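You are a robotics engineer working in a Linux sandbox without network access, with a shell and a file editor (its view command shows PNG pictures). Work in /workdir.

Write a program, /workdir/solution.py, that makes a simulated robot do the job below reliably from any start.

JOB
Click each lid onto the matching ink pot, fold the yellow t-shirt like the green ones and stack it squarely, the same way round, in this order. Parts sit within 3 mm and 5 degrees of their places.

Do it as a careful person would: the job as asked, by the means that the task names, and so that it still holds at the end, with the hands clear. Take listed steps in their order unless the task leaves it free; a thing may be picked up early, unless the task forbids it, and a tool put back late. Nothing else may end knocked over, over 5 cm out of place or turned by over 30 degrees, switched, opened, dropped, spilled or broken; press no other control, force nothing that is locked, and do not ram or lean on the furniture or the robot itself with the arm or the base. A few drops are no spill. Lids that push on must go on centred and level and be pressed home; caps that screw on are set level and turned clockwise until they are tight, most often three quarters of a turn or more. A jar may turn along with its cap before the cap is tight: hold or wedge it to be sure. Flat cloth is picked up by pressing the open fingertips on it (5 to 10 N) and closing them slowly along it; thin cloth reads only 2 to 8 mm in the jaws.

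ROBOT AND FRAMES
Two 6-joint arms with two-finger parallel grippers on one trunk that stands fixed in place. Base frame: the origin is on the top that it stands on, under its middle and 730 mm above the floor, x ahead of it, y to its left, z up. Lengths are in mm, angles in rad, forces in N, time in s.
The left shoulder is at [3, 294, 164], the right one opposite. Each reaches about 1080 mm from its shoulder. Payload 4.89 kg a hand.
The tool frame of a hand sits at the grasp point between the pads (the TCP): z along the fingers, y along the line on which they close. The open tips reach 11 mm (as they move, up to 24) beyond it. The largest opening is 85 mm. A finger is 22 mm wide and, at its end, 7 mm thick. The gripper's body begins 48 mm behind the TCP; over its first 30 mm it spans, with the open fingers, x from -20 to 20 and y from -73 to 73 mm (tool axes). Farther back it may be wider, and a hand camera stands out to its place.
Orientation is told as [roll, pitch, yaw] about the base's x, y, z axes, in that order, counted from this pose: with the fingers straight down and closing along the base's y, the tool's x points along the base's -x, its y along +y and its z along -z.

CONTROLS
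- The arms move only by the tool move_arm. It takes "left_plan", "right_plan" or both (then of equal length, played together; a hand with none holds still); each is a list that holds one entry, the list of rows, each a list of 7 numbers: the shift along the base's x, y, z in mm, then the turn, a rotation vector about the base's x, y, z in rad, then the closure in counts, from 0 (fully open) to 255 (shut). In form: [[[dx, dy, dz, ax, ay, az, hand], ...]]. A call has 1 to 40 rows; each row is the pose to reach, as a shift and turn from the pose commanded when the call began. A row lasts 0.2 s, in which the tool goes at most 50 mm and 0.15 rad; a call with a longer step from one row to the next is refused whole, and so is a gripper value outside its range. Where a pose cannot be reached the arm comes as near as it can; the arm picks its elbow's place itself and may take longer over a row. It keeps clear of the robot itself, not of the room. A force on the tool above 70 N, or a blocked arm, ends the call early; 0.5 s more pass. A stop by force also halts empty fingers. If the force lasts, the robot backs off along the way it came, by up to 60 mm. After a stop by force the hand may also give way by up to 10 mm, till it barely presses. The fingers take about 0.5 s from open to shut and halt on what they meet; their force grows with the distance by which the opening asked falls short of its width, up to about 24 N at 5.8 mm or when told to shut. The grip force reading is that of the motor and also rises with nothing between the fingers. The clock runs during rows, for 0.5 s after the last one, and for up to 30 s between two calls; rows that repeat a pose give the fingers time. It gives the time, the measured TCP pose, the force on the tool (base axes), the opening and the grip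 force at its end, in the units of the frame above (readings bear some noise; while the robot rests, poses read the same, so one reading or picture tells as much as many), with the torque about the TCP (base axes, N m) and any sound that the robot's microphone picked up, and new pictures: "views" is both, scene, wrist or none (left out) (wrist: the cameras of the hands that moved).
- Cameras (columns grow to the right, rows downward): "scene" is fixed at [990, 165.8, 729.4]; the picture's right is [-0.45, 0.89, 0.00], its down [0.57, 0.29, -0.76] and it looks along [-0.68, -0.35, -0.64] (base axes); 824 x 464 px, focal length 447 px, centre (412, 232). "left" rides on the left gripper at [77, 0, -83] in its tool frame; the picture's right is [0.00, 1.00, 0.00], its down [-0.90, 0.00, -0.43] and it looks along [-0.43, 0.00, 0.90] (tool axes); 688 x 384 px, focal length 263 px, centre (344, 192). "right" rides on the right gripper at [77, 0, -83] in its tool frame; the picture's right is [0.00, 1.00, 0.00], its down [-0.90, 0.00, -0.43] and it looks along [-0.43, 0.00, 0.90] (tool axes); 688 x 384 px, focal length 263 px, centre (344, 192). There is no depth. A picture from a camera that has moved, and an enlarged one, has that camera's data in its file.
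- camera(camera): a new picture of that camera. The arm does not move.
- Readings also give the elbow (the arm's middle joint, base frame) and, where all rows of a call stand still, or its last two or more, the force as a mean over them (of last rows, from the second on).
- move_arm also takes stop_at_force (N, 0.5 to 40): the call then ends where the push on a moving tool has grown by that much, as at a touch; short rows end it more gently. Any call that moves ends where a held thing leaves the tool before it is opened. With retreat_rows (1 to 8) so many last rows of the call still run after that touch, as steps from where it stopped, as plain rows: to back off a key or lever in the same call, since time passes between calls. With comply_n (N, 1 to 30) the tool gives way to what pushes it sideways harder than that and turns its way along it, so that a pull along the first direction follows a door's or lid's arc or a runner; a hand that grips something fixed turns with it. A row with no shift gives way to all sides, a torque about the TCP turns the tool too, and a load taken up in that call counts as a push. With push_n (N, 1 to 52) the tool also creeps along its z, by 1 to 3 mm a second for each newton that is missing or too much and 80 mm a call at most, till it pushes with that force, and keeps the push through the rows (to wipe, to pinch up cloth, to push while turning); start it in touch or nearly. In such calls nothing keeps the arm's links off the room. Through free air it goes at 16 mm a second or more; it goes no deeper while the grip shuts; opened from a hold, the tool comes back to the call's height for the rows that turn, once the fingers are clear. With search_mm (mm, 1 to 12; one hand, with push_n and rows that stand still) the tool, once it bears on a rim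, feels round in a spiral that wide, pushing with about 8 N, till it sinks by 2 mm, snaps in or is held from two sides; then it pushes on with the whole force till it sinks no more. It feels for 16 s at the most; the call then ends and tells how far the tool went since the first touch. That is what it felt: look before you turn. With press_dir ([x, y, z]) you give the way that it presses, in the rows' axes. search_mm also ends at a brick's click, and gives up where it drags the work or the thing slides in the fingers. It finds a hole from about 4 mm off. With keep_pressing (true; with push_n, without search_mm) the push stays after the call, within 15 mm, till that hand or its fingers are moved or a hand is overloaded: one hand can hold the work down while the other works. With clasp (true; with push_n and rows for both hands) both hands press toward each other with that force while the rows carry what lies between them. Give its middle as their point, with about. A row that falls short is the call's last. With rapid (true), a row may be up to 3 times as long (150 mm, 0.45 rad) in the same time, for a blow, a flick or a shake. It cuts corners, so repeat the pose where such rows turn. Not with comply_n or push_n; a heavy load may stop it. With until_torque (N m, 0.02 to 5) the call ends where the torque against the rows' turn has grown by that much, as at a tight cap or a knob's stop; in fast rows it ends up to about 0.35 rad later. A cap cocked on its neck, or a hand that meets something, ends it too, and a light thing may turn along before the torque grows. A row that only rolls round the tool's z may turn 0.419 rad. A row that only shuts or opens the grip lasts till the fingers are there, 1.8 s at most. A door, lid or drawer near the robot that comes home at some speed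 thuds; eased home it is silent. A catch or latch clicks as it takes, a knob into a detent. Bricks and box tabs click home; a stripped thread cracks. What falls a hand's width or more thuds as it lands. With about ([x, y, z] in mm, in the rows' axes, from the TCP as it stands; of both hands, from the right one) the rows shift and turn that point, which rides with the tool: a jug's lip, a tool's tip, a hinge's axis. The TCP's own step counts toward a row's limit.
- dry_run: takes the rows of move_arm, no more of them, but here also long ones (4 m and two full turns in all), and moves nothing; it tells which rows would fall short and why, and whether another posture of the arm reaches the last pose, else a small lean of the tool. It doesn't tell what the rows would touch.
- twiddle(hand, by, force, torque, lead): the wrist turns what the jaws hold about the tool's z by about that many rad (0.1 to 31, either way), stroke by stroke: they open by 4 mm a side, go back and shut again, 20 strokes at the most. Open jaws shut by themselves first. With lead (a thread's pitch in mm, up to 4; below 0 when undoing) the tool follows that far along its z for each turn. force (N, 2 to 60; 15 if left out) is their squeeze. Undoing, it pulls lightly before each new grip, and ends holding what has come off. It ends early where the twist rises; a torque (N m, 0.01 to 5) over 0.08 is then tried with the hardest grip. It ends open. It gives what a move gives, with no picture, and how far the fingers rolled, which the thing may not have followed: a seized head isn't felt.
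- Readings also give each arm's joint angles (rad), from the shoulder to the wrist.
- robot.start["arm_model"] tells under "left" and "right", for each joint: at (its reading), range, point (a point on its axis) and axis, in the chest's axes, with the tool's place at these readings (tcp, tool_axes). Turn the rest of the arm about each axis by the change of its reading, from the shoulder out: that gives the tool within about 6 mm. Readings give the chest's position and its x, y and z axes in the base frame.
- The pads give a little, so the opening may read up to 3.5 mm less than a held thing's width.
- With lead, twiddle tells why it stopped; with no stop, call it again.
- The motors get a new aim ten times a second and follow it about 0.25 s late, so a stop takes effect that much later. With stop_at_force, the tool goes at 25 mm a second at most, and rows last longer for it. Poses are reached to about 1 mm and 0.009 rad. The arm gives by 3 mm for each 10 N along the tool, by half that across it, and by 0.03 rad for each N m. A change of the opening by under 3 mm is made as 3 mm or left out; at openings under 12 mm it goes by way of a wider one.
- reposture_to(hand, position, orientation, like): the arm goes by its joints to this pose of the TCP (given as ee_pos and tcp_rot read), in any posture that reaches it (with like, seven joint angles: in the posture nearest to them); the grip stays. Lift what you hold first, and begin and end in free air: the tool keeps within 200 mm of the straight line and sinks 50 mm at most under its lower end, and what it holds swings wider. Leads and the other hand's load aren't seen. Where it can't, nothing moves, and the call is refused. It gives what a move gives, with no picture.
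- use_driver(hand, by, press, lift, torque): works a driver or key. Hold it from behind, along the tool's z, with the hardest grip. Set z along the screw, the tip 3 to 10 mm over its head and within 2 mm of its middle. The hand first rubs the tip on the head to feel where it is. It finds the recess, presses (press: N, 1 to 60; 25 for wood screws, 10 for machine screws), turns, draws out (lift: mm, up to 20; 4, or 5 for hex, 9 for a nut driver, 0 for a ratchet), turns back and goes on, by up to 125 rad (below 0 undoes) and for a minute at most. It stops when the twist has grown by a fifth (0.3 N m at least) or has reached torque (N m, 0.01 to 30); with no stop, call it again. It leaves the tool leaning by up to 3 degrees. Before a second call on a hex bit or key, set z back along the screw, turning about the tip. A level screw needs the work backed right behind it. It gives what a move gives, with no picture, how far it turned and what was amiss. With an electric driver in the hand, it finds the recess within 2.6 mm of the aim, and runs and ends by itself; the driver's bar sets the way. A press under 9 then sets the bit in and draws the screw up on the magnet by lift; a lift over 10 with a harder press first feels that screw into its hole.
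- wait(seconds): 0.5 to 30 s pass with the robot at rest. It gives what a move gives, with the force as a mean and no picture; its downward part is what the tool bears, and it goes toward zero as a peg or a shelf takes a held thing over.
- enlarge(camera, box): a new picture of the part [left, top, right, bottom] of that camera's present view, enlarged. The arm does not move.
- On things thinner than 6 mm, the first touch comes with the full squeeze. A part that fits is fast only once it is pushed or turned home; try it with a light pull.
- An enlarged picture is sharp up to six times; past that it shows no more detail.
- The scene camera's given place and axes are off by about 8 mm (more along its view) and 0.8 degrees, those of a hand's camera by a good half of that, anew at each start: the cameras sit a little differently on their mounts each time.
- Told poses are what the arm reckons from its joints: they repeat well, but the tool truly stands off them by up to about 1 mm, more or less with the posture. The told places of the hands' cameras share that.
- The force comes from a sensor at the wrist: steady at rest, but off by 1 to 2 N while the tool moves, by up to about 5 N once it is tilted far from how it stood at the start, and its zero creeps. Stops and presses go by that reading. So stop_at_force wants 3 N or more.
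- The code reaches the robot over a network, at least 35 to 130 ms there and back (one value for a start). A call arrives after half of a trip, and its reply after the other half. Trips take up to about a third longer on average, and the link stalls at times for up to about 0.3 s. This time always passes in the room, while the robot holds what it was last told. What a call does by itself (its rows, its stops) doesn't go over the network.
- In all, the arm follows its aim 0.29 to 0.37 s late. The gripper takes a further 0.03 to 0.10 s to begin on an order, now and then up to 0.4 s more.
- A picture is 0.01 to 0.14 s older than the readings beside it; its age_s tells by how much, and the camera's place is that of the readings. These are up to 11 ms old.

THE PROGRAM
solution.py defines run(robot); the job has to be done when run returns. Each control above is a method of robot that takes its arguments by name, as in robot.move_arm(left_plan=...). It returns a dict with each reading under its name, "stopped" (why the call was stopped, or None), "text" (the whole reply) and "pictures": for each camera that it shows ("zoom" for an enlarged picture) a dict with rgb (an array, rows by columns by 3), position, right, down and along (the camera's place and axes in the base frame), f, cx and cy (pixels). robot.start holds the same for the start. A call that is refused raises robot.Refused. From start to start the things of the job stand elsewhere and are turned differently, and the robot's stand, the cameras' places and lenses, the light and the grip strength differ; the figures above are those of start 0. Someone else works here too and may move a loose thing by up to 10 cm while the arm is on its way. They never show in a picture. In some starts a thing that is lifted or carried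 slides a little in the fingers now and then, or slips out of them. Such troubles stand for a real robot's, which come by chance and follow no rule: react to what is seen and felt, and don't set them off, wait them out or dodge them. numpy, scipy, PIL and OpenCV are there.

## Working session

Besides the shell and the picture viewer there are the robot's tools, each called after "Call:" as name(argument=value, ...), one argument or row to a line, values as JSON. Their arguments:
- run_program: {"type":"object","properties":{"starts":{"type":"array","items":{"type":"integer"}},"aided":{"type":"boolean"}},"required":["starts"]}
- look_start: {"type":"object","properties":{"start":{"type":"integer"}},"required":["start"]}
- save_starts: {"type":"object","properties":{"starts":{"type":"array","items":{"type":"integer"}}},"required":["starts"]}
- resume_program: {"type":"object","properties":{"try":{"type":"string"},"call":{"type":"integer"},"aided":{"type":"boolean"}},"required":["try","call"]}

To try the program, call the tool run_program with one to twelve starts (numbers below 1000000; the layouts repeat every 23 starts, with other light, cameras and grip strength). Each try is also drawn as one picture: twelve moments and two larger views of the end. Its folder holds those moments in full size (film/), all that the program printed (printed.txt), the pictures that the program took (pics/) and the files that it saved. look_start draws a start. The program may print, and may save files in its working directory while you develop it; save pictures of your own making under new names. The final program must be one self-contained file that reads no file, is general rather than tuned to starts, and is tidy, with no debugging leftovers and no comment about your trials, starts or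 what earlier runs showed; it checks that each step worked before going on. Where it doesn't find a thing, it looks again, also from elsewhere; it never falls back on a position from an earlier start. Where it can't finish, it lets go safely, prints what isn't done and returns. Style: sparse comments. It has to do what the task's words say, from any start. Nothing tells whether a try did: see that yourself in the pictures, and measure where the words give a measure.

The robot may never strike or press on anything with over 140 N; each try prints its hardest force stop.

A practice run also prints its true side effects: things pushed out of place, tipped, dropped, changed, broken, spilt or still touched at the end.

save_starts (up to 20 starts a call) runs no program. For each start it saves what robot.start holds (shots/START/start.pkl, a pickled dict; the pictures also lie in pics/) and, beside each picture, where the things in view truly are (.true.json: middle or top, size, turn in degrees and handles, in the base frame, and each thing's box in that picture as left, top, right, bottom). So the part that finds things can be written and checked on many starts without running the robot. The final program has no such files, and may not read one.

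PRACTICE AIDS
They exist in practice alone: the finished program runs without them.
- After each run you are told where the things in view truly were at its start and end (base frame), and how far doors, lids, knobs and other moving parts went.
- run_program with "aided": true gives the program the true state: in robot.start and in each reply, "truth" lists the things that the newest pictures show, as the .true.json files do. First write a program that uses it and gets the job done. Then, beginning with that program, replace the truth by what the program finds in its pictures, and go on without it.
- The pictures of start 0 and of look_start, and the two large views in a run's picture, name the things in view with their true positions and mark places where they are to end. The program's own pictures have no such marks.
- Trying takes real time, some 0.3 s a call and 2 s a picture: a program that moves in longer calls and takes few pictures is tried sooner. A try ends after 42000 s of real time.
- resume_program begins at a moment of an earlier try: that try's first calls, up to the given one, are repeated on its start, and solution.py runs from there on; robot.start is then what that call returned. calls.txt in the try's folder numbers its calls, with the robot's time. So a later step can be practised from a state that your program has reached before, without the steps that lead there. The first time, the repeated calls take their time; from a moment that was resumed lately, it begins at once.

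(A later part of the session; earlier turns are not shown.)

```bash
cd /workdir && sed -n 301,530p src/g_job.py; cat src/h_run.py src/dev.py src/xdev.py src/x11.py
```

```text
                        return body
                    smoothed = True
                    continue
            drags = 0
            if body.flat(6) and face_down and self.by_cuffs([body.cuff[s] - 22 * s * lie.left for s in (1, -1)], lie.angle + np.pi):
                continue
            picks = [body.hem[s] - 18 * s * lie.left - 24 * lie.down for s in (1, -1)]
            if not self.by_edge(picks, lie.angle + np.pi, not (face_down and body.flat(6)), 284, 35):
                self.by_tips(shirt, attempt)
        raise Unfinished("the shirt could not be spread out")

    # folding

    def side_choices(self, lie, s, cuff, hem, z):
        """Ways to fold in a side by its sleeve and its lower end, or by the one of these that still lies out."""
        inward, choices = -s * lie.left, []
        out = [s * lie.local(p)[0] - HALF for p in (cuff, hem)]
        sleeves = [(2 * abs(a), [side_way(cuff + 32 * inward + 10 * lie.down, inward, 2 * out[0] - 66, z, a)])
                   for a in (0, 0.6, -0.6) if out[0] > 55]
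        ends = [(up / 25 + 2 * abs(a), [side_way(hem + 26 * inward - (16 + up) * lie.down, inward, 2 * (out[1] + TAPER) - 54, 11.0, a)])
                for up in (0, 50, 100) for a in (0, 0.6, -0.6) if out[1] > 40]
        for cost, upper in sleeves or [(0, [])]:
            choices += [(cost + more, self.plan(upper + lower)) for more, lower in ends or [(0, [])] if upper + lower]
        return choices

    def half_choices(self, lie, corners):
        return [(slide / 30 + 3 * (scoop == 0), self.plan(half_ways(lie, corners, slide, scoop), opening=46, inward=0.3, strict=1.5))
                for slide in (0, 50) for scoop in (HEMSCOOP, 0)]

    def tuck_choices(self, shirt, lie):
        """Ways to draw in the place at which the strip bulges most."""
        lie, length, width = box_of(shirt, lie)
        across, down = lie.local(shirt.outline * [1, 1, 0])
        k = np.abs(across).argmax()
        bulge, inward = abs(across[k]) - min(width / 2, HALF + 3), -np.sign(across[k]) * lie.left
        pick = lie.spot(across[k], np.clip(down[k], 45, length - 20)) + 22 * inward
        say('bulge', bulge, across[k], down[k], width)  # dev
        return [(2 * abs(a), self.plan([side_way(pick, inward, 2 * bulge + 4, 18.0, a)])) for a in (0, 0.6, -0.6) if bulge > 12]

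    def fold_in(self, choices):
        grip = self.ready(choices)
        if grip is None:
            return False
        if grip.take():
            for hand, way in grip.ways.items():
                # where only the upper ply is caught, the lower one lags behind
                if self.arms.width(hand) < 2.9 and norm(way[-1, :2] - way[0, :2]) < 130:
                    way[:, :2] += np.outer(np.linspace(0, 14, len(way)), unit(way[-1, :2] - way[0, :2]))
            grip.move(22, finish=True)
        grip.release(floor=6)
        return True

    def fold_sides(self, body):
        """Folds both sides in; gives the strip that this leaves."""
        lie, shirt = body.lie, body.shirt
        for s, z in ((-1, 12.0), (1, 18.0)):
            for _ in range(3):
                cuff, hem = marks_of(shirt, lie)
                choices = self.side_choices(lie, s, cuff[s], hem[s], z)
                if not choices:
                    break
                if not self.fold_in(choices):
                    raise Unfinished("a side of the shirt is out of reach")
                shirt = self.look(tag='side')
        for _ in range(3):
            if not self.fold_in(self.tuck_choices(shirt, lie)):
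                break
            shirt = self.look(tag='side')
        return shirt

    def fold_half(self, shirt, lie):
        """Folds the hem up to the shoulders; false if the strip has lost its shape."""
        for _ in range(4):
            lie, length, width = box_of(shirt, lie)
            lie = Lie(lie.spot(0, 8.0), lie.angle)
            corners = corners_of(shirt, lie)
            say('strip', length, width, corners)  # dev
            if length < 380 or abs(width - 2 * HALF) > 35:
                return False
            grip = self.ready(self.half_choices(lie, corners))
            if grip is None:
                raise Unfinished("the shirt's hem is out of reach")
            if grip.take(9, 12) and grip.move(28, len(grip.ways["left"]) - 5):
                before = corners[1][0] - corners[-1][0] - 2 * HEMIN
                grip.widen(max(before, grip.stretch(min(before + 4 * (HEMIN - 9), 2 * HALF - 14)) - 3))
                devpeek(self, 'halfway', (grip.tips('left') + grip.tips('right')) / 2 - 70 * Z, 150)  # dev
                if grip.move(28):
                    grip.release(30, 13)
                    self.spot = lie.spot(0, FOLD / 2)
                    return True
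            grip.undo()
            shirt = self.look(tag='side')
        return False

    # stacking

    def shove_choices(self, start, toward, distance):
        """Ways to slide the pile, from where its middle is, along one of its axes with the open fingertips."""
        pile, choices = self.table.pile, []
        face = start - ((pile.length if abs(toward @ pile.lie.down) > 0.7 else pile.width) / 2 + 6) * toward
        for flip, pitch in ((0, 0.12), (0, 0.3), (0, 0.55), (np.pi, 0.12), (np.pi, 0.3), (np.pi, 0.55), (np.pi, 0.8)):
            r = lean(tool(heading(toward) + flip), toward, pitch)
            p = face - 11 * (np.cos(pitch) + np.sin(pitch)) * toward + (5 + 11 * (np.cos(pitch) + np.sin(pitch))) * Z
            way = np.array([p + u * toward + z * Z for u, z in ((-30, 110), (-22, 0), (distance / 2, 0), (distance, 0), (distance - 25, 110))])
            for hand in HANDS:
                cost, parking = self.arms.rate(hand, way[None], r)
                choices.append((cost[0] + 6 * abs(pitch - 0.3) + flip / 3, hand, parking[0], way, r))
        return sorted((choice for choice in choices if np.isfinite(choice[0])), key=lambda choice: choice[0])

    def shove(self, shift):
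        arms, pile = self.arms, self.table.pile
        toward, distance = unit(shift), norm(shift)
        if distance < 10:
            return
        for _, hand, parking, way, r in self.shove_choices(pile.lie.neck, toward, distance):
            if arms.enter(hand, way[0], r, parking, 0.0) and arms.possible({hand: [(p, r, 0.0) for p in way[1:]]}):
                done = arms.go(hand, (way[1],), step=25) and arms.go(hand, (way[1] + 30 * toward,), step=8) and arms.go(hand, (way[3],), step=16)
                pile.lie = Lie(pile.lie.neck + max(0.0, distance + (arms.pos(hand) - way[3]) @ toward) * toward, pile.lie.angle)
                say('shove', hand, done, shift, arms.force(hand), odd(arms.last))  # dev
                arms.go(hand, (arms.pos(hand) - 22 * toward,), (arms.pos(hand) - 25 * toward + 110 * Z,), step=25)
                if done:
                    return
                break
        raise Unfinished("the pile could not be moved")

    def stack_plan(self, lie, corners, shift=0.0):
        pile, length = self.table.pile, (corners[1][1] + corners[-1][1]) / 2
        goal = Lie(pile.lie.spot(0, 4 - length / 2) + shift, pile.lie.angle)
        return self.plan(stack_ways(lie, corners, goal, pile.top), shift, opening=BITE + 14, inward=0.2, strict=2)

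    def bundle(self, lie, z, tag):
        """The folded shirt: its outline, its axes from the neck, and the corners of its fold."""
        shirt = self.look(400 + z, 150, z, tag=tag)
        lie, length, width = box_of(shirt, lie)
        lie = Lie(lie.spot(0, 8.0), lie.angle)
        say('bundle', length, width, corners_of(shirt, lie))  # dev
        return shirt, lie, corners_of(shirt, lie)

    def moves_of_pile(self, shirt, lie, corners):
        """The two pushes, toward the robot and then sideways, that bring the pile within reach of both hands."""
        pile = self.table.pile
        side = pile.lie.left * np.sign((shirt.middle - pile.lie.neck) @ pile.lie.left)
        others = np.vstack([shirt.outline, BASES["right"] + 110 * RING])
        best, least = None, np.inf
        for extra, back, over in sorted((u / 130 + v / 70 + (v > 0), v, u) for u in (0, *range(60, 461, 20)) for v in range(0, 271, 30)):
            first, second = -back * pile.lie.down, over * side
            end = pile.lie.neck + first + second
            if extra + 1.5 > least or min(pile.distance(others - first - u * second).min() for u in (0, 0.5, 1)) < 12:
                continue
            cost = extra + self.stack_plan(lie, corners, first + second + 14 * (pile.lie.down - side))().cost
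            for start, shift in ((pile.lie.neck, first), (end - second, second), (end, -second), (end - second, -first)):
                if cost < least and norm(shift) > 0:
                    cost += min((choice[0] for choice in self.shove_choices(start, unit(shift), norm(shift))), default=np.inf) / 2
            if cost < least:
                best, least = (first, second), cost
        say('moves', least, best)  # dev
        if best is None:
            raise Unfinished("both hands cannot reach the pile")
        return best

    def bring_pile(self, bundle):
        self.home = self.home or self.look_pile().lie
        for shift in self.moves_of_pile(*bundle):
            self.shove(shift)
        self.look_pile()

    def return_pile(self):
        pile, home, self.home = self.table.pile, self.home, None
        for axis in (pile.lie.left, pile.lie.down) if home else ():
            self.shove(((home.neck - pile.lie.neck) @ axis) * axis)

    def misfit(self, shirt, lie):
        """By how much the worst corner of the stacked shirt misses that of the pile."""
        pile = self.table.pile
        lie, length, width = box_of(shirt, lie)
        u, v = np.array([[-1, -1, 1, 1], [-1, 1, -1, 1]]) / 2
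        across, down = pile.lie.local(lie.spot(u * width, (v + 0.5) * length))
        say('misfit', across - u * (pile.width + 5), down - v * (pile.length + 7))  # dev
        return np.abs([across - u * (pile.width + 5), down - v * (pile.length + 7)]).max()

    def stack(self, lie):
        """Turns the folded shirt over onto the pile; gives its misfit there, or None if it has come undone."""
        misfit = None
        shirt, lie, corners = self.bundle(lie, 15.0, 'half')
        for _ in range(4):
            size = np.array(corners[1]) + corners[-1] * np.array([-1, 1])
            if abs(size[0] - 2 * HALF) > 45 or abs(size[1] / 2 - FOLD) > 50:
                break
            if misfit is None:
                self.bring_pile((shirt, lie, corners))
            pile = self.table.pile
            grip = self.ready([(0, self.stack_plan(lie, corners))])
            if grip is None:
                if misfit is None:
                    continue
                break
            if grip.take(9, 12) and min(map(self.arms.width, HANDS)) > 3 and grip.move(22, 3):
                devpeek(self, 'carry', (grip.tips('left') + grip.tips('right')) / 2 - 90 * Z, 170)  # dev
                grip.move(16, finish=True)
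                grip.release(30, pile.top)
                self.spot, lie, misfit = pile.lie.neck, pile.lie, np.inf
            else:
                grip.undo()
            shirt, lie, corners = self.bundle(lie, 15.0 + pile.top * (misfit is not None), 'half' if misfit is None else 'end')
            if misfit is not None:
                devtruth(self, 'laid')  # dev
                misfit = self.misfit(shirt, lie)
                if misfit < 17:
                    break
        return misfit

    def put_away(self):
        self.survey()
        for _ in range(3):
            body = self.spread()
            try:
                misfit = self.stack(body.lie) if self.fold_half(self.fold_sides(body), body.lie) else None
            finally:
                self.return_pile()
            if misfit is not None:
                if misfit > 25:
                    raise Unfinished("the shirt does not lie squarely on the pile")
                return
        raise Unfinished("the shirt could not be folded")


# ---------------------------------------------------------------- the job

def stand_clear(arms):
    """Sets down what a hand still holds, and takes both hands up."""
    for hand in HANDS:
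        if arms.grip[hand] > 250 and arms.width(hand) > 1:
            arms.go(hand, (at(arms.pos(hand), 30),), step=5, stop_at_force=4)
            arms.go(hand, (None, None, counts(50)))
    for hand in HANDS:
        if arms.pos(hand)[2] < 170:
            arms.go(hand, (at(arms.pos(hand), 190),), step=30)


def run(robot):
    arms, undone = Arms(robot), []
    arms.robot = Spy(robot)  # dev

    def attempt(step, *args):
        try:
            step(*args)
        except (Unfinished, robot.Refused, ArithmeticError, LookupError, ValueError, cv2.error) as trouble:
            devtrouble()  # dev
            undone.append(str(trouble))
            stand_clear(arms)

    pots = Pots(arms)
    attempt(pots.survey)
    for colour in pots.order:
        if LIDS:  # dev
            attempt(pots.close, colour)  # dev
    shirt = Shirt(arms, list(pots.pots.values()))
    attempt(shirt.put_away)
    stand_clear(arms)
    devend(shirt)  # dev
    print("Not done: " + "; ".join(undone) if undone else "Done.")


import time, pickle, os
T0 = time.time()
LOG = open('log.txt', 'w')
def say(*a):
    print('[%.0f]' % (time.time() - T0), *a, file=LOG, flush=True)
def keep(name, pic, extra=None):
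    pickle.dump((pic, extra), open(name + '.pkl', 'wb'))
def snap(name, pic):
    return
    cv2.imwrite(name + '.png', pic['rgb'][..., ::-1])
def truth(reply, name):
    return [x for x in reply.get('truth') or [] if name in x['name']]
def start_no():
    return int(os.getcwd().split('start')[-1].split('_')[0])
def odd(r):
    return [l[:150] for l in r['text'].split('\n') if not any(k in l for k in ('_ee_pos', '_rot', '_force', '_torque', '_width', 'joint angles', 'joints allow', 'elbow:', 'chest', 'time_s', 'mean force'))]
np.set_printoptions(precision=1, suppress=True, linewidth=200)
def _truth(self, name):
    r = self.robot.camera(camera='scene') if self.robot.start.get('truth') else {}
    t = truth(r, name)
    return t[0] if t else None
def _err(self, colour, top, normal):
    t = _truth(self, colour + ' pot lid')
    return t and (top - 5.5 * normal - t['centre'], t['tilt'])
def _perr(self, k, rim):
    t = _truth(self, 'ink pot strip')
    return t and (rim - t['centre'] - 52 * (k - 2) * level(np.radians(t['yaw'] - 90)), t['tilt'])
Arms.err, Arms.perr = _err, _perr
def snap2(name, pic):
    cv2.imwrite(name + '.png', pic['rgb'][..., ::-1])
def ytruth(A, tag=''):
    r = A.robot.camera(camera='scene')
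    snap2('s_' + tag, r['pictures']['scene'])
    t = truth(r, 'yellow')
    if t:
        t = t[0]
        say('truth', tag, 't=%.0f' % A.last['time_s'], {k: v for k, v in t.items() if k in ('own_corners', 'lies_open', 'neck', 'top_z', 'size', 'yaw')})
        return t
def look(A, tag, spot, distance=570, hands=HANDS, z=5.0, radius=230):
    hand = A.view(at(spot, 0), distance, hands, radius=radius)
    r = A.robot.camera(camera=hand)
    pic = corrected(r['pictures'][hand], A.mount[hand])
    pic['robot'] = robot_pixels(A, hand, pic)
    t = truth(r, 'yellow')
    keep('v_' + tag, pic, t)
    say('look', tag, hand, 't=%.0f' % A.last['time_s'], t and {k: v for k, v in t[0].items() if k in ('own_corners', 'lies_open', 'neck', 'top_z')})
    return find_shirt(pic, spot, z=z), t and t[0]
def peek(A, tag, spot, half=260):
    pic = A.robot.camera(camera='scene')['pictures']['scene']
    pic = corrected(pic, np.zeros(8)); spot = np.array(spot, float)
    size = np.clip(pic['f'] * half / ((spot - pic['position']) @ pic['along']), 40, 230) * np.array([824 / 464, 1])
    m = np.clip(project(pic, spot), size, [824, 464] - size)
    snap2('z_' + tag, A.robot.enlarge(camera='scene', box=[int(v) for v in (*(m - size), *(m + size))])['pictures']['zoom'])
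N = [0]
def devlook(self, tag, pic, shirt):
    N[0] += 1
    t = truth(self.arms.robot.last_camera, 'yellow')
    keep('v_%02d%s' % (N[0], tag), pic, t)
    self.last_truth = t and t[0]
    say('look', N[0], tag, 't=%.0f' % self.arms.last['time_s'], shirt and shirt.cut, t and {k: v for k, v in t[0].items() if k in ('own_corners', 'lies_open', 'neck', 'top_z')})
def devpeek(self, tag, spot, half=260):
    N[0] += 1
    peek(self.arms, '%02d%s' % (N[0], tag), spot, half)
def devpile(self, p, pic):
    t = truth(self.arms.robot.last_camera, 'folded green')
    N[0] += 1
    keep('p_%02d' % N[0], pic, t)
    say('pile', p and (p.lie.neck[:2], round(np.degrees(p.lie.angle), 1), round(p.length), round(p.width), p.cut), [(x['centre'][:2], x['yaw'] - 90) for x in t])
def devtruth(self, tag):
    r = self.arms.robot.camera(camera='scene')
    g, y = truth(r, 'folded green'), truth(r, 'yellow')
    if g and y:
        t = max(g, key=lambda x: x['centre'][2]); l = Lie(t['centre'], np.radians(t['yaw'] - 90))
        say('truth', tag, 'corners', np.array(l.local(np.array(y[0]['corners']))).T.round().tolist(), 'neck', np.array(l.local(np.array(y[0]['neck']))), 'top', y[0]['top_z'], [(x['centre'][:2], x['yaw'] - 90) for x in g])
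CHEAT = False
def devpair(self, pair, attempt):
    t = getattr(self, 'last_truth', None)
    if t:
        oc = np.array(t['own_corners'])
        say('pair', [['hem0', 'hem1', 'cuff2', 'cuff3'][norm((oc - p[0])[:, :2]).argmin()] + ':%.0f' % norm((oc - p[0])[:, :2]).min() for p in pair], 'apart', round(norm(pair[0][0] - pair[1][0])))
    return pair
class Spy:
    def __init__(s, robot): s.r = robot; s.last_camera = {}
    def __getattr__(s, k): return getattr(s.r, k)
    def camera(s, **k):
        s.last_camera = s.r.camera(**k); return s.last_camera

LIDS = True
def devtrouble():
    import traceback
    say(traceback.format_exc()[-600:])
def devend(S):
    if S.table and S.table.pile:
        devtruth(S, 'home')
        devpeek(S, 'end', S.table.pile.lie.neck + 50 * Z, 170)
    say('end t=%.0f' % S.arms.last['time_s'])

_n = start_no()
if _n % 2: HEMIN, HEMSCOOP = 14., -0.17
if _n % 4 > 1: SCOOP = 0.
```

```bash
cd /workdir && cat src/d_see.py
```

```text
# ---------------------------------------------------------------- seeing cloth

CELL = 2.0


class Patch:
    """A region of the table, as a mask over a level grid."""

    def __init__(self, mask, grid, rgb, seen):
        self.mask, self.grid, self.rgb = mask, grid, rgb
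        self.cut = CELL * (ndimage.binary_dilation(mask) & ~mask & ~ndimage.binary_erosion(seen)).sum()
        self.points = grid[mask]
        self.area = len(self.points) * CELL ** 2
        self.middle = self.points.mean(0)
        cells = max(cv2.findContours(mask.astype(np.uint8), cv2.RETR_EXTERNAL, cv2.CHAIN_APPROX_NONE)[0], key=len)[:, 0]
        self.outline = grid[cells[:, 1], cells[:, 0]]
        self.depths = CELL * (ndimage.distance_transform_edt(mask) - ndimage.distance_transform_edt(~mask))

    def read(self, image, points):
        cells = np.moveaxis((np.asarray(points)[..., :2] - self.grid[0, 0, :2]) / CELL, -1, 0)
        return ndimage.map_coordinates(image, cells.reshape(2, -1), order=1, mode="nearest").reshape(cells.shape[1:])

    def depth(self, points):
        """How far points lie inside the outline."""
        return self.read(self.depths, points)

    def tips(self, radius=36.0):
        """The corners and lobes of the outline, as (tip, outward direction, how far it stands out)."""
        near = norm(self.outline[:, None] - self.points[None, ::3]) < radius
        inward = (near @ self.points[::3]) / near.sum(1)[:, None] - self.outline
        sharp = ndimage.gaussian_filter1d(0.5 - near.sum(1) * 3 * CELL ** 2 / (np.pi * radius ** 2), 2, mode="wrap")
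        peaks = np.flatnonzero((sharp == ndimage.maximum_filter1d(sharp, 25, mode="wrap")) & (sharp > 0.09))
        return [(self.outline[k], -unit(inward[k]), sharp[k]) for k in peaks]


def blob(mask, seed, size=3):
    """The part of a mask that hangs together with a cell, without threads and holes."""
    labels = ndimage.label(cv2.morphologyEx(mask.astype(np.uint8), cv2.MORPH_OPEN, np.ones((size, size))))[0]
    return ndimage.binary_fill_holes((labels == labels[seed]) & (labels > 0))


def from_above(pic, middle, half, z):
    """A picture laid on a level grid: the grid, its colours, their logarithms, and where it is seen."""
    grid = plan_grid(middle, (half, half), CELL, z)
    pixels = project(pic, grid)
    rgb = sample(pic["rgb"], pixels)
    logs = np.moveaxis(np.log(cv2.GaussianBlur(rgb.astype(np.float32), None, 0.7) + 8), -1, 0)
    seen = inside(pic, pixels, 1)
    if "robot" in pic:
        seen &= sample(pic["robot"], pixels) == 0
    return grid, rgb, logs, seen


def find_shirt(pic, middle, half=480, z=5.0):
    """The yellow shirt in a picture, or None."""
    grid, rgb, (r, g, b), seen = from_above(pic, middle, half, z)
    glare = np.minimum(0.56 + (rgb @ [0, 1, -0.78] - 116) / 70, 0.9)
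    yellow = np.where(rgb[..., 0] > 246, glare, g - b - 1.2 * np.abs(r - g - 0.15)) * seen
    broad = cv2.GaussianBlur(np.clip(yellow, 0.25, 1), None, 9)
    seed = np.unravel_index(broad.argmax(), broad.shape)
    if broad[seed] < 0.5:
        return None
    mask = yellow > 0.66 * np.median(yellow[broad > 0.85 * broad[seed]])
    mask = blob(cv2.morphologyEx(mask.astype(np.uint8), cv2.MORPH_CLOSE, np.ones((3, 3))), seed)
    return Patch(mask, grid, rgb, seen) if mask.sum() * CELL ** 2 > 12000 else None


def rectangle(points):
    """The smallest rectangle round some points: its middle, the direction of its long side, its length and width."""
    middle, size, angle = cv2.minAreaRect(points[:, :2].astype(np.float32))
    return at(middle, 0), np.radians(angle + 90 * (size[1] > size[0])), max(size), min(size)


def find_mat(pic, middle=(480, -230), half=560):
    """The green cutting mat in a picture, or None."""
    grid, rgb, (r, g, b), seen = from_above(pic, middle, half, 0.0)
    green = cv2.medianBlur(np.minimum(g - r, 3 * (g - b) + 0.3).astype(np.float32), 5) * seen
    broad = cv2.GaussianBlur(np.clip(green, 0, 1), None, 25)
    seed = np.unravel_index(broad.argmax(), broad.shape)
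    mask = blob(green > 0.55 * broad[seed], seed, 7)
    return Patch(mask, grid, rgb, seen) if broad[seed] > 0.2 and mask.sum() * CELL ** 2 > 90000 else None


def find_edges(pic, axes, near):
    """The far edges of the mat, which is about so far ahead along some axes, and of the table: their axes and distances."""
    best = (-1.0,)
    for skew in np.arange(-0.05, 0.051, 0.005):
        lie = Lie(axes.spot(0, near), axes.angle + skew)
        across, ahead = np.meshgrid(np.arange(-250, 251, 4.0), np.arange(-45, 126, 1.0))
        pixels = project(pic, lie.spot(across, ahead))
        seen = inside(pic, pixels, 2) & (sample(pic["robot"], pixels) == 0)
        change = ndimage.gaussian_filter(np.log(sample(pic["rgb"], pixels) + 8.0), (1.5, 3, 0), (1, 0, 0))
        mat, step = ((np.minimum(x, 0.05) * seen).sum(1) / np.maximum(seen.sum(1), 30)
                     for x in (np.maximum(change[..., 0] - change[..., 1], 0), norm(change)))
        k = mat[:90].argmax()
        j = k + 11 + step[k + 11:k + 75].argmax()
        best = max(best, (mat[k] + step[j], lie.angle, near + ahead[k, 0], near + ahead[j, 0]))
    return best[1:]


class Pile:
    """The folded shirts: their axes, from their middle toward their fold, and their size."""

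    def __init__(self, patch, pattern, top, before):
        middle, angle, *_ = rectangle(patch.outline)
        angle += np.pi * ((pattern - middle) @ level(angle) < 0)
        lie, self.length, self.width = box_of(patch, Lie(middle, before.lie.angle if before else angle))
        self.lie, self.top, self.cut = Lie(lie.spot(0, self.length / 2), lie.angle), top, patch.cut

    def distance(self, points):
        u, v = (np.abs(x) - size / 2 for x, size in zip(self.lie.local(points), (self.width, self.length)))
        return np.hypot(np.maximum(u, 0), np.maximum(v, 0)) + np.minimum(np.maximum(u, v), 0)


def find_pile(pic, middle, half, top, before=None):
    """The pile of pale green shirts in a picture, or None."""
    grid, rgb, (r, g, b), seen = from_above(pic, middle, half, top)
    green = cv2.medianBlur(g - r, 3)
    usable = seen & (cv2.medianBlur(g - b, 5) > 0)
    broad = cv2.GaussianBlur(((green > 0) & (green < 0.26) & usable).astype(np.float32), None, 18)
    own = np.median(green[broad > 0.85 * broad.max()])
    pale = (green > own - 0.17) & (green < own + 0.12) & usable
    mask = blob(pale, np.unravel_index((broad * pale).argmax(), broad.shape), 7)
    if broad.max() < 0.6 or not 15000 < mask.sum() * CELL ** 2 < 60000:
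        return None
    hull = cv2.fillConvexPoly(np.zeros(mask.shape, np.uint8), cv2.convexHull(np.argwhere(mask)[:, ::-1]), 1) > 0
    pattern = ndimage.binary_erosion(hull, iterations=6) & (green > own + 0.08)
    return Pile(Patch(hull, grid, rgb, seen), at(grid[pattern if pattern.any() else hull].mean(0), 0), top, before)


def extent(values, where, at_about):
    """The least and the greatest of the values that lie nearest to some line."""
    off = np.abs(where - at_about)
    near = values[off < off.min() + 3]
    return near.min(), near.max()


def centred(cells, lie, rows):
    """Axes turned and shifted onto the middle line of some rows of cells, and the width of these."""
    across, down = lie.local(cells)
    sides = np.array([extent(across, down, row) for row in rows])
    slope, offset, *_ = theilslopes(sides.mean(1), rows, method="joint")
    return Lie(lie.spot(offset, 0.0), lie.angle + np.arctan(slope)), np.median(np.diff(sides)) + CELL


def box_of(patch, lie):
    """The axes, from the middle of its upper end, the length and the width of an oblong that lies roughly along some axes."""
    cells = patch.points * [1, 1, 0]
    for _ in range(2):
        down = lie.local(cells)[1]
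        lie, width = centred(cells, lie, np.linspace(down.min() + 45, down.max() - 35, 12))
    across, down = lie.local(patch.outline * [1, 1, 0])
    upper = down[np.abs(across) < 60].min() - CELL / 2
    lower = np.median(down[(np.abs(across) < 70) & (down > down.max() - 40)]) + CELL / 2
    return Lie(lie.spot(0, upper), lie.angle), lower - upper, width


def corners_of(patch, lie):
    """Across and down along some axes, the two lower corners of an oblong."""
    across, down = lie.local(patch.points * [1, 1, 0])
    corners = {}
    for s in (1, -1):
        side, end = np.percentile(s * across, 99), down.max()
        for _ in range(2):
            end = np.median([extent(down, s * across, side - u)[1] for u in (10, 16, 22)])
            side = np.median([extent(s * across, down, end - u)[1] for u in (15, 25, 35)])
        corners[s] = (s * (side + CELL / 2), end + CELL / 2)
    return corners


SHAPE = np.array([(44, -8), (130, 32), (228, 115), (180, 185), (158, 172), (160, 435)], float)
CUFF, HEM = SHAPE[2], SHAPE[5]
NECK = np.array([(0, 13), (24, 10), (48, -8), (62, 3), (130, 36)], float)


class Lie:
    """A shirt's own axes: across from its middle line, and down from its neck toward its hem."""

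    def __init__(self, neck, angle):
        self.neck, self.angle, self.down, self.left = at(neck, 0), angle, level(angle), level(angle + np.pi / 2)

    def spot(self, across, down):
        return self.neck + np.multiply.outer(across, self.left) + np.multiply.outer(down, self.down)

    def local(self, points):
        return (points - self.neck) @ self.left, (points - self.neck) @ self.down


def neck_of(cells, lie):
    """Where the line of neck and shoulders fits the upper edge of some cells, across and down, and how much of it is missing."""
    across, down = lie.local(cells)
    columns = np.arange(-170, 171, 4.0)
    edge = np.array([extent(down, across, u)[0] for u in columns])
    fits = []
    for middle in range(-50, 51, 2):
        near = np.abs(columns - middle) < 116
        rest = edge[near] - np.interp(np.abs(columns[near] - middle), *NECK.T)
        rest -= np.clip(np.polyfit(columns[near], rest, 1)[0], -0.1, 0.1) * (columns[near] - middle)
        top = np.median(rest)
        fits.append((np.abs(rest - top).mean(), middle, top, np.percentile(rest - top, 95)))
    return min(fits)[1:]


def marks_of(shirt, lie):
    """On each side, the outermost points of a shirt's upper part and of its lower end."""
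    edge = shirt.outline * [1, 1, 0]
    across, down = lie.local(edge)
    return ({s: edge[np.argmax(s * across - 0.25 * down - 999 * (down > 250))] for s in (1, -1)},
            {s: edge[np.argmax(s * across + down - 999 * (s * across > HEM[0] + 30))] for s in (1, -1)})


class Body:
    """The lower end of the shirt, found as a U in its outline, and the marks that can be told from it."""

    def __init__(self, shirt):
        across, up = np.meshgrid(np.arange(-196, 197, 4.0), np.arange(-36, 181, 4.0))
        depth = np.minimum(HEM[0] - 3 - np.abs(across), up)
        inner, outer = (depth > 2) & (depth < 30), depth < -6
        template = (inner / inner.sum() - outer / outer.sum()).astype(np.float32)
        x, y = np.meshgrid(np.arange(-360, 361, 4.0), np.arange(-360, 361, 4.0))
        self.fit = -1.0
        for angle in np.arange(90) * np.pi / 45:
            grid = Lie(shirt.middle, angle).spot(x, -y)
            match = cv2.matchTemplate((shirt.depth(grid) > 0).astype(np.float32), template, cv2.TM_CCORR)
            row, column = np.unravel_index(match.argmax(), match.shape)
            if match[row, column] > self.fit:
                self.fit, lie = match[row, column], Lie(grid[row + 9, column + 49] - HEM[1] * level(angle), angle)
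        cells = shirt.points * [1, 1, 0]
        self.short = self.rough = np.inf
        if self.fit > 0.8:
            lie = centred(cells, lie, np.linspace(235, 385, 10))[0]
            across, down = lie.local(cells)
            lie = Lie(lie.spot(0, np.median([extent(down, across, u)[1] for u in range(-125, 126, 50)]) - HEM[1]), lie.angle)
            middle, self.short, self.rough = neck_of(cells, lie)
            if self.flat(6):
                neck = lie.spot(middle, self.short)
                lie = Lie(neck, heading(lie.spot(0, HEM[1]) - neck))
        self.cuff, self.hem = marks_of(shirt, lie)
        self.lie, self.shirt, self.span = lie, shirt, (self.cuff[1] - self.cuff[-1]) @ lie.left
        r, g, b = np.log(shirt.rgb[shirt.depths > 8] + 8.0).T
        self.print = CELL ** 2 * ((g - r > np.median(g - r) + 0.14) & (r < np.median(r) - 0.1)).sum()

    def flat(self, lenience):
        return self.short < 21 + 3 * lenience and self.rough < 9 + lenience


FINGER = np.array([(215, 228), (254, 228), (254, 275), (225, 358), (180, 384), (0, 384), (0, 365), (40, 332), (125, 315), (170, 270)])


def robot_pixels(arms, camera, pic):
    """The pixels of a camera's whole picture that show the robot."""
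    mask = np.zeros(pic["rgb"].shape[:2], np.uint8)
    if camera in HANDS:
        cv2.fillPoly(mask, [FINGER.astype(np.int32), ([688, 0] + [-1, 1] * FINGER).astype(np.int32)], 1)
    bodies = [part(limbs(h, arms.angles(h))[2], slice(0, 7 if h == camera else None)) for h in HANDS]
    for first, second, radii in [(a[0], b[0], r) for a, b, r in bodies] + [MAST]:
        for a, b, radius in zip(first, second, radii):
            for centre in np.linspace(a, b, int(norm(b - a) / 15) + 2):
                ray = unit(centre - pic["position"])
                u = unit(np.cross(ray, pic["right"] + 0.3 * pic["down"]))
                rim = centre + 1.1 * radius * np.array([np.cos(t) * u + np.sin(t) * np.cross(ray, u) for t in np.arange(10) * np.pi / 5])
                if ((rim - pic["position"]) @ pic["along"]).min() > 15:
                    cv2.fillConvexPoly(mask, project(pic, rim).astype(np.int32), 1)
    return mask
```

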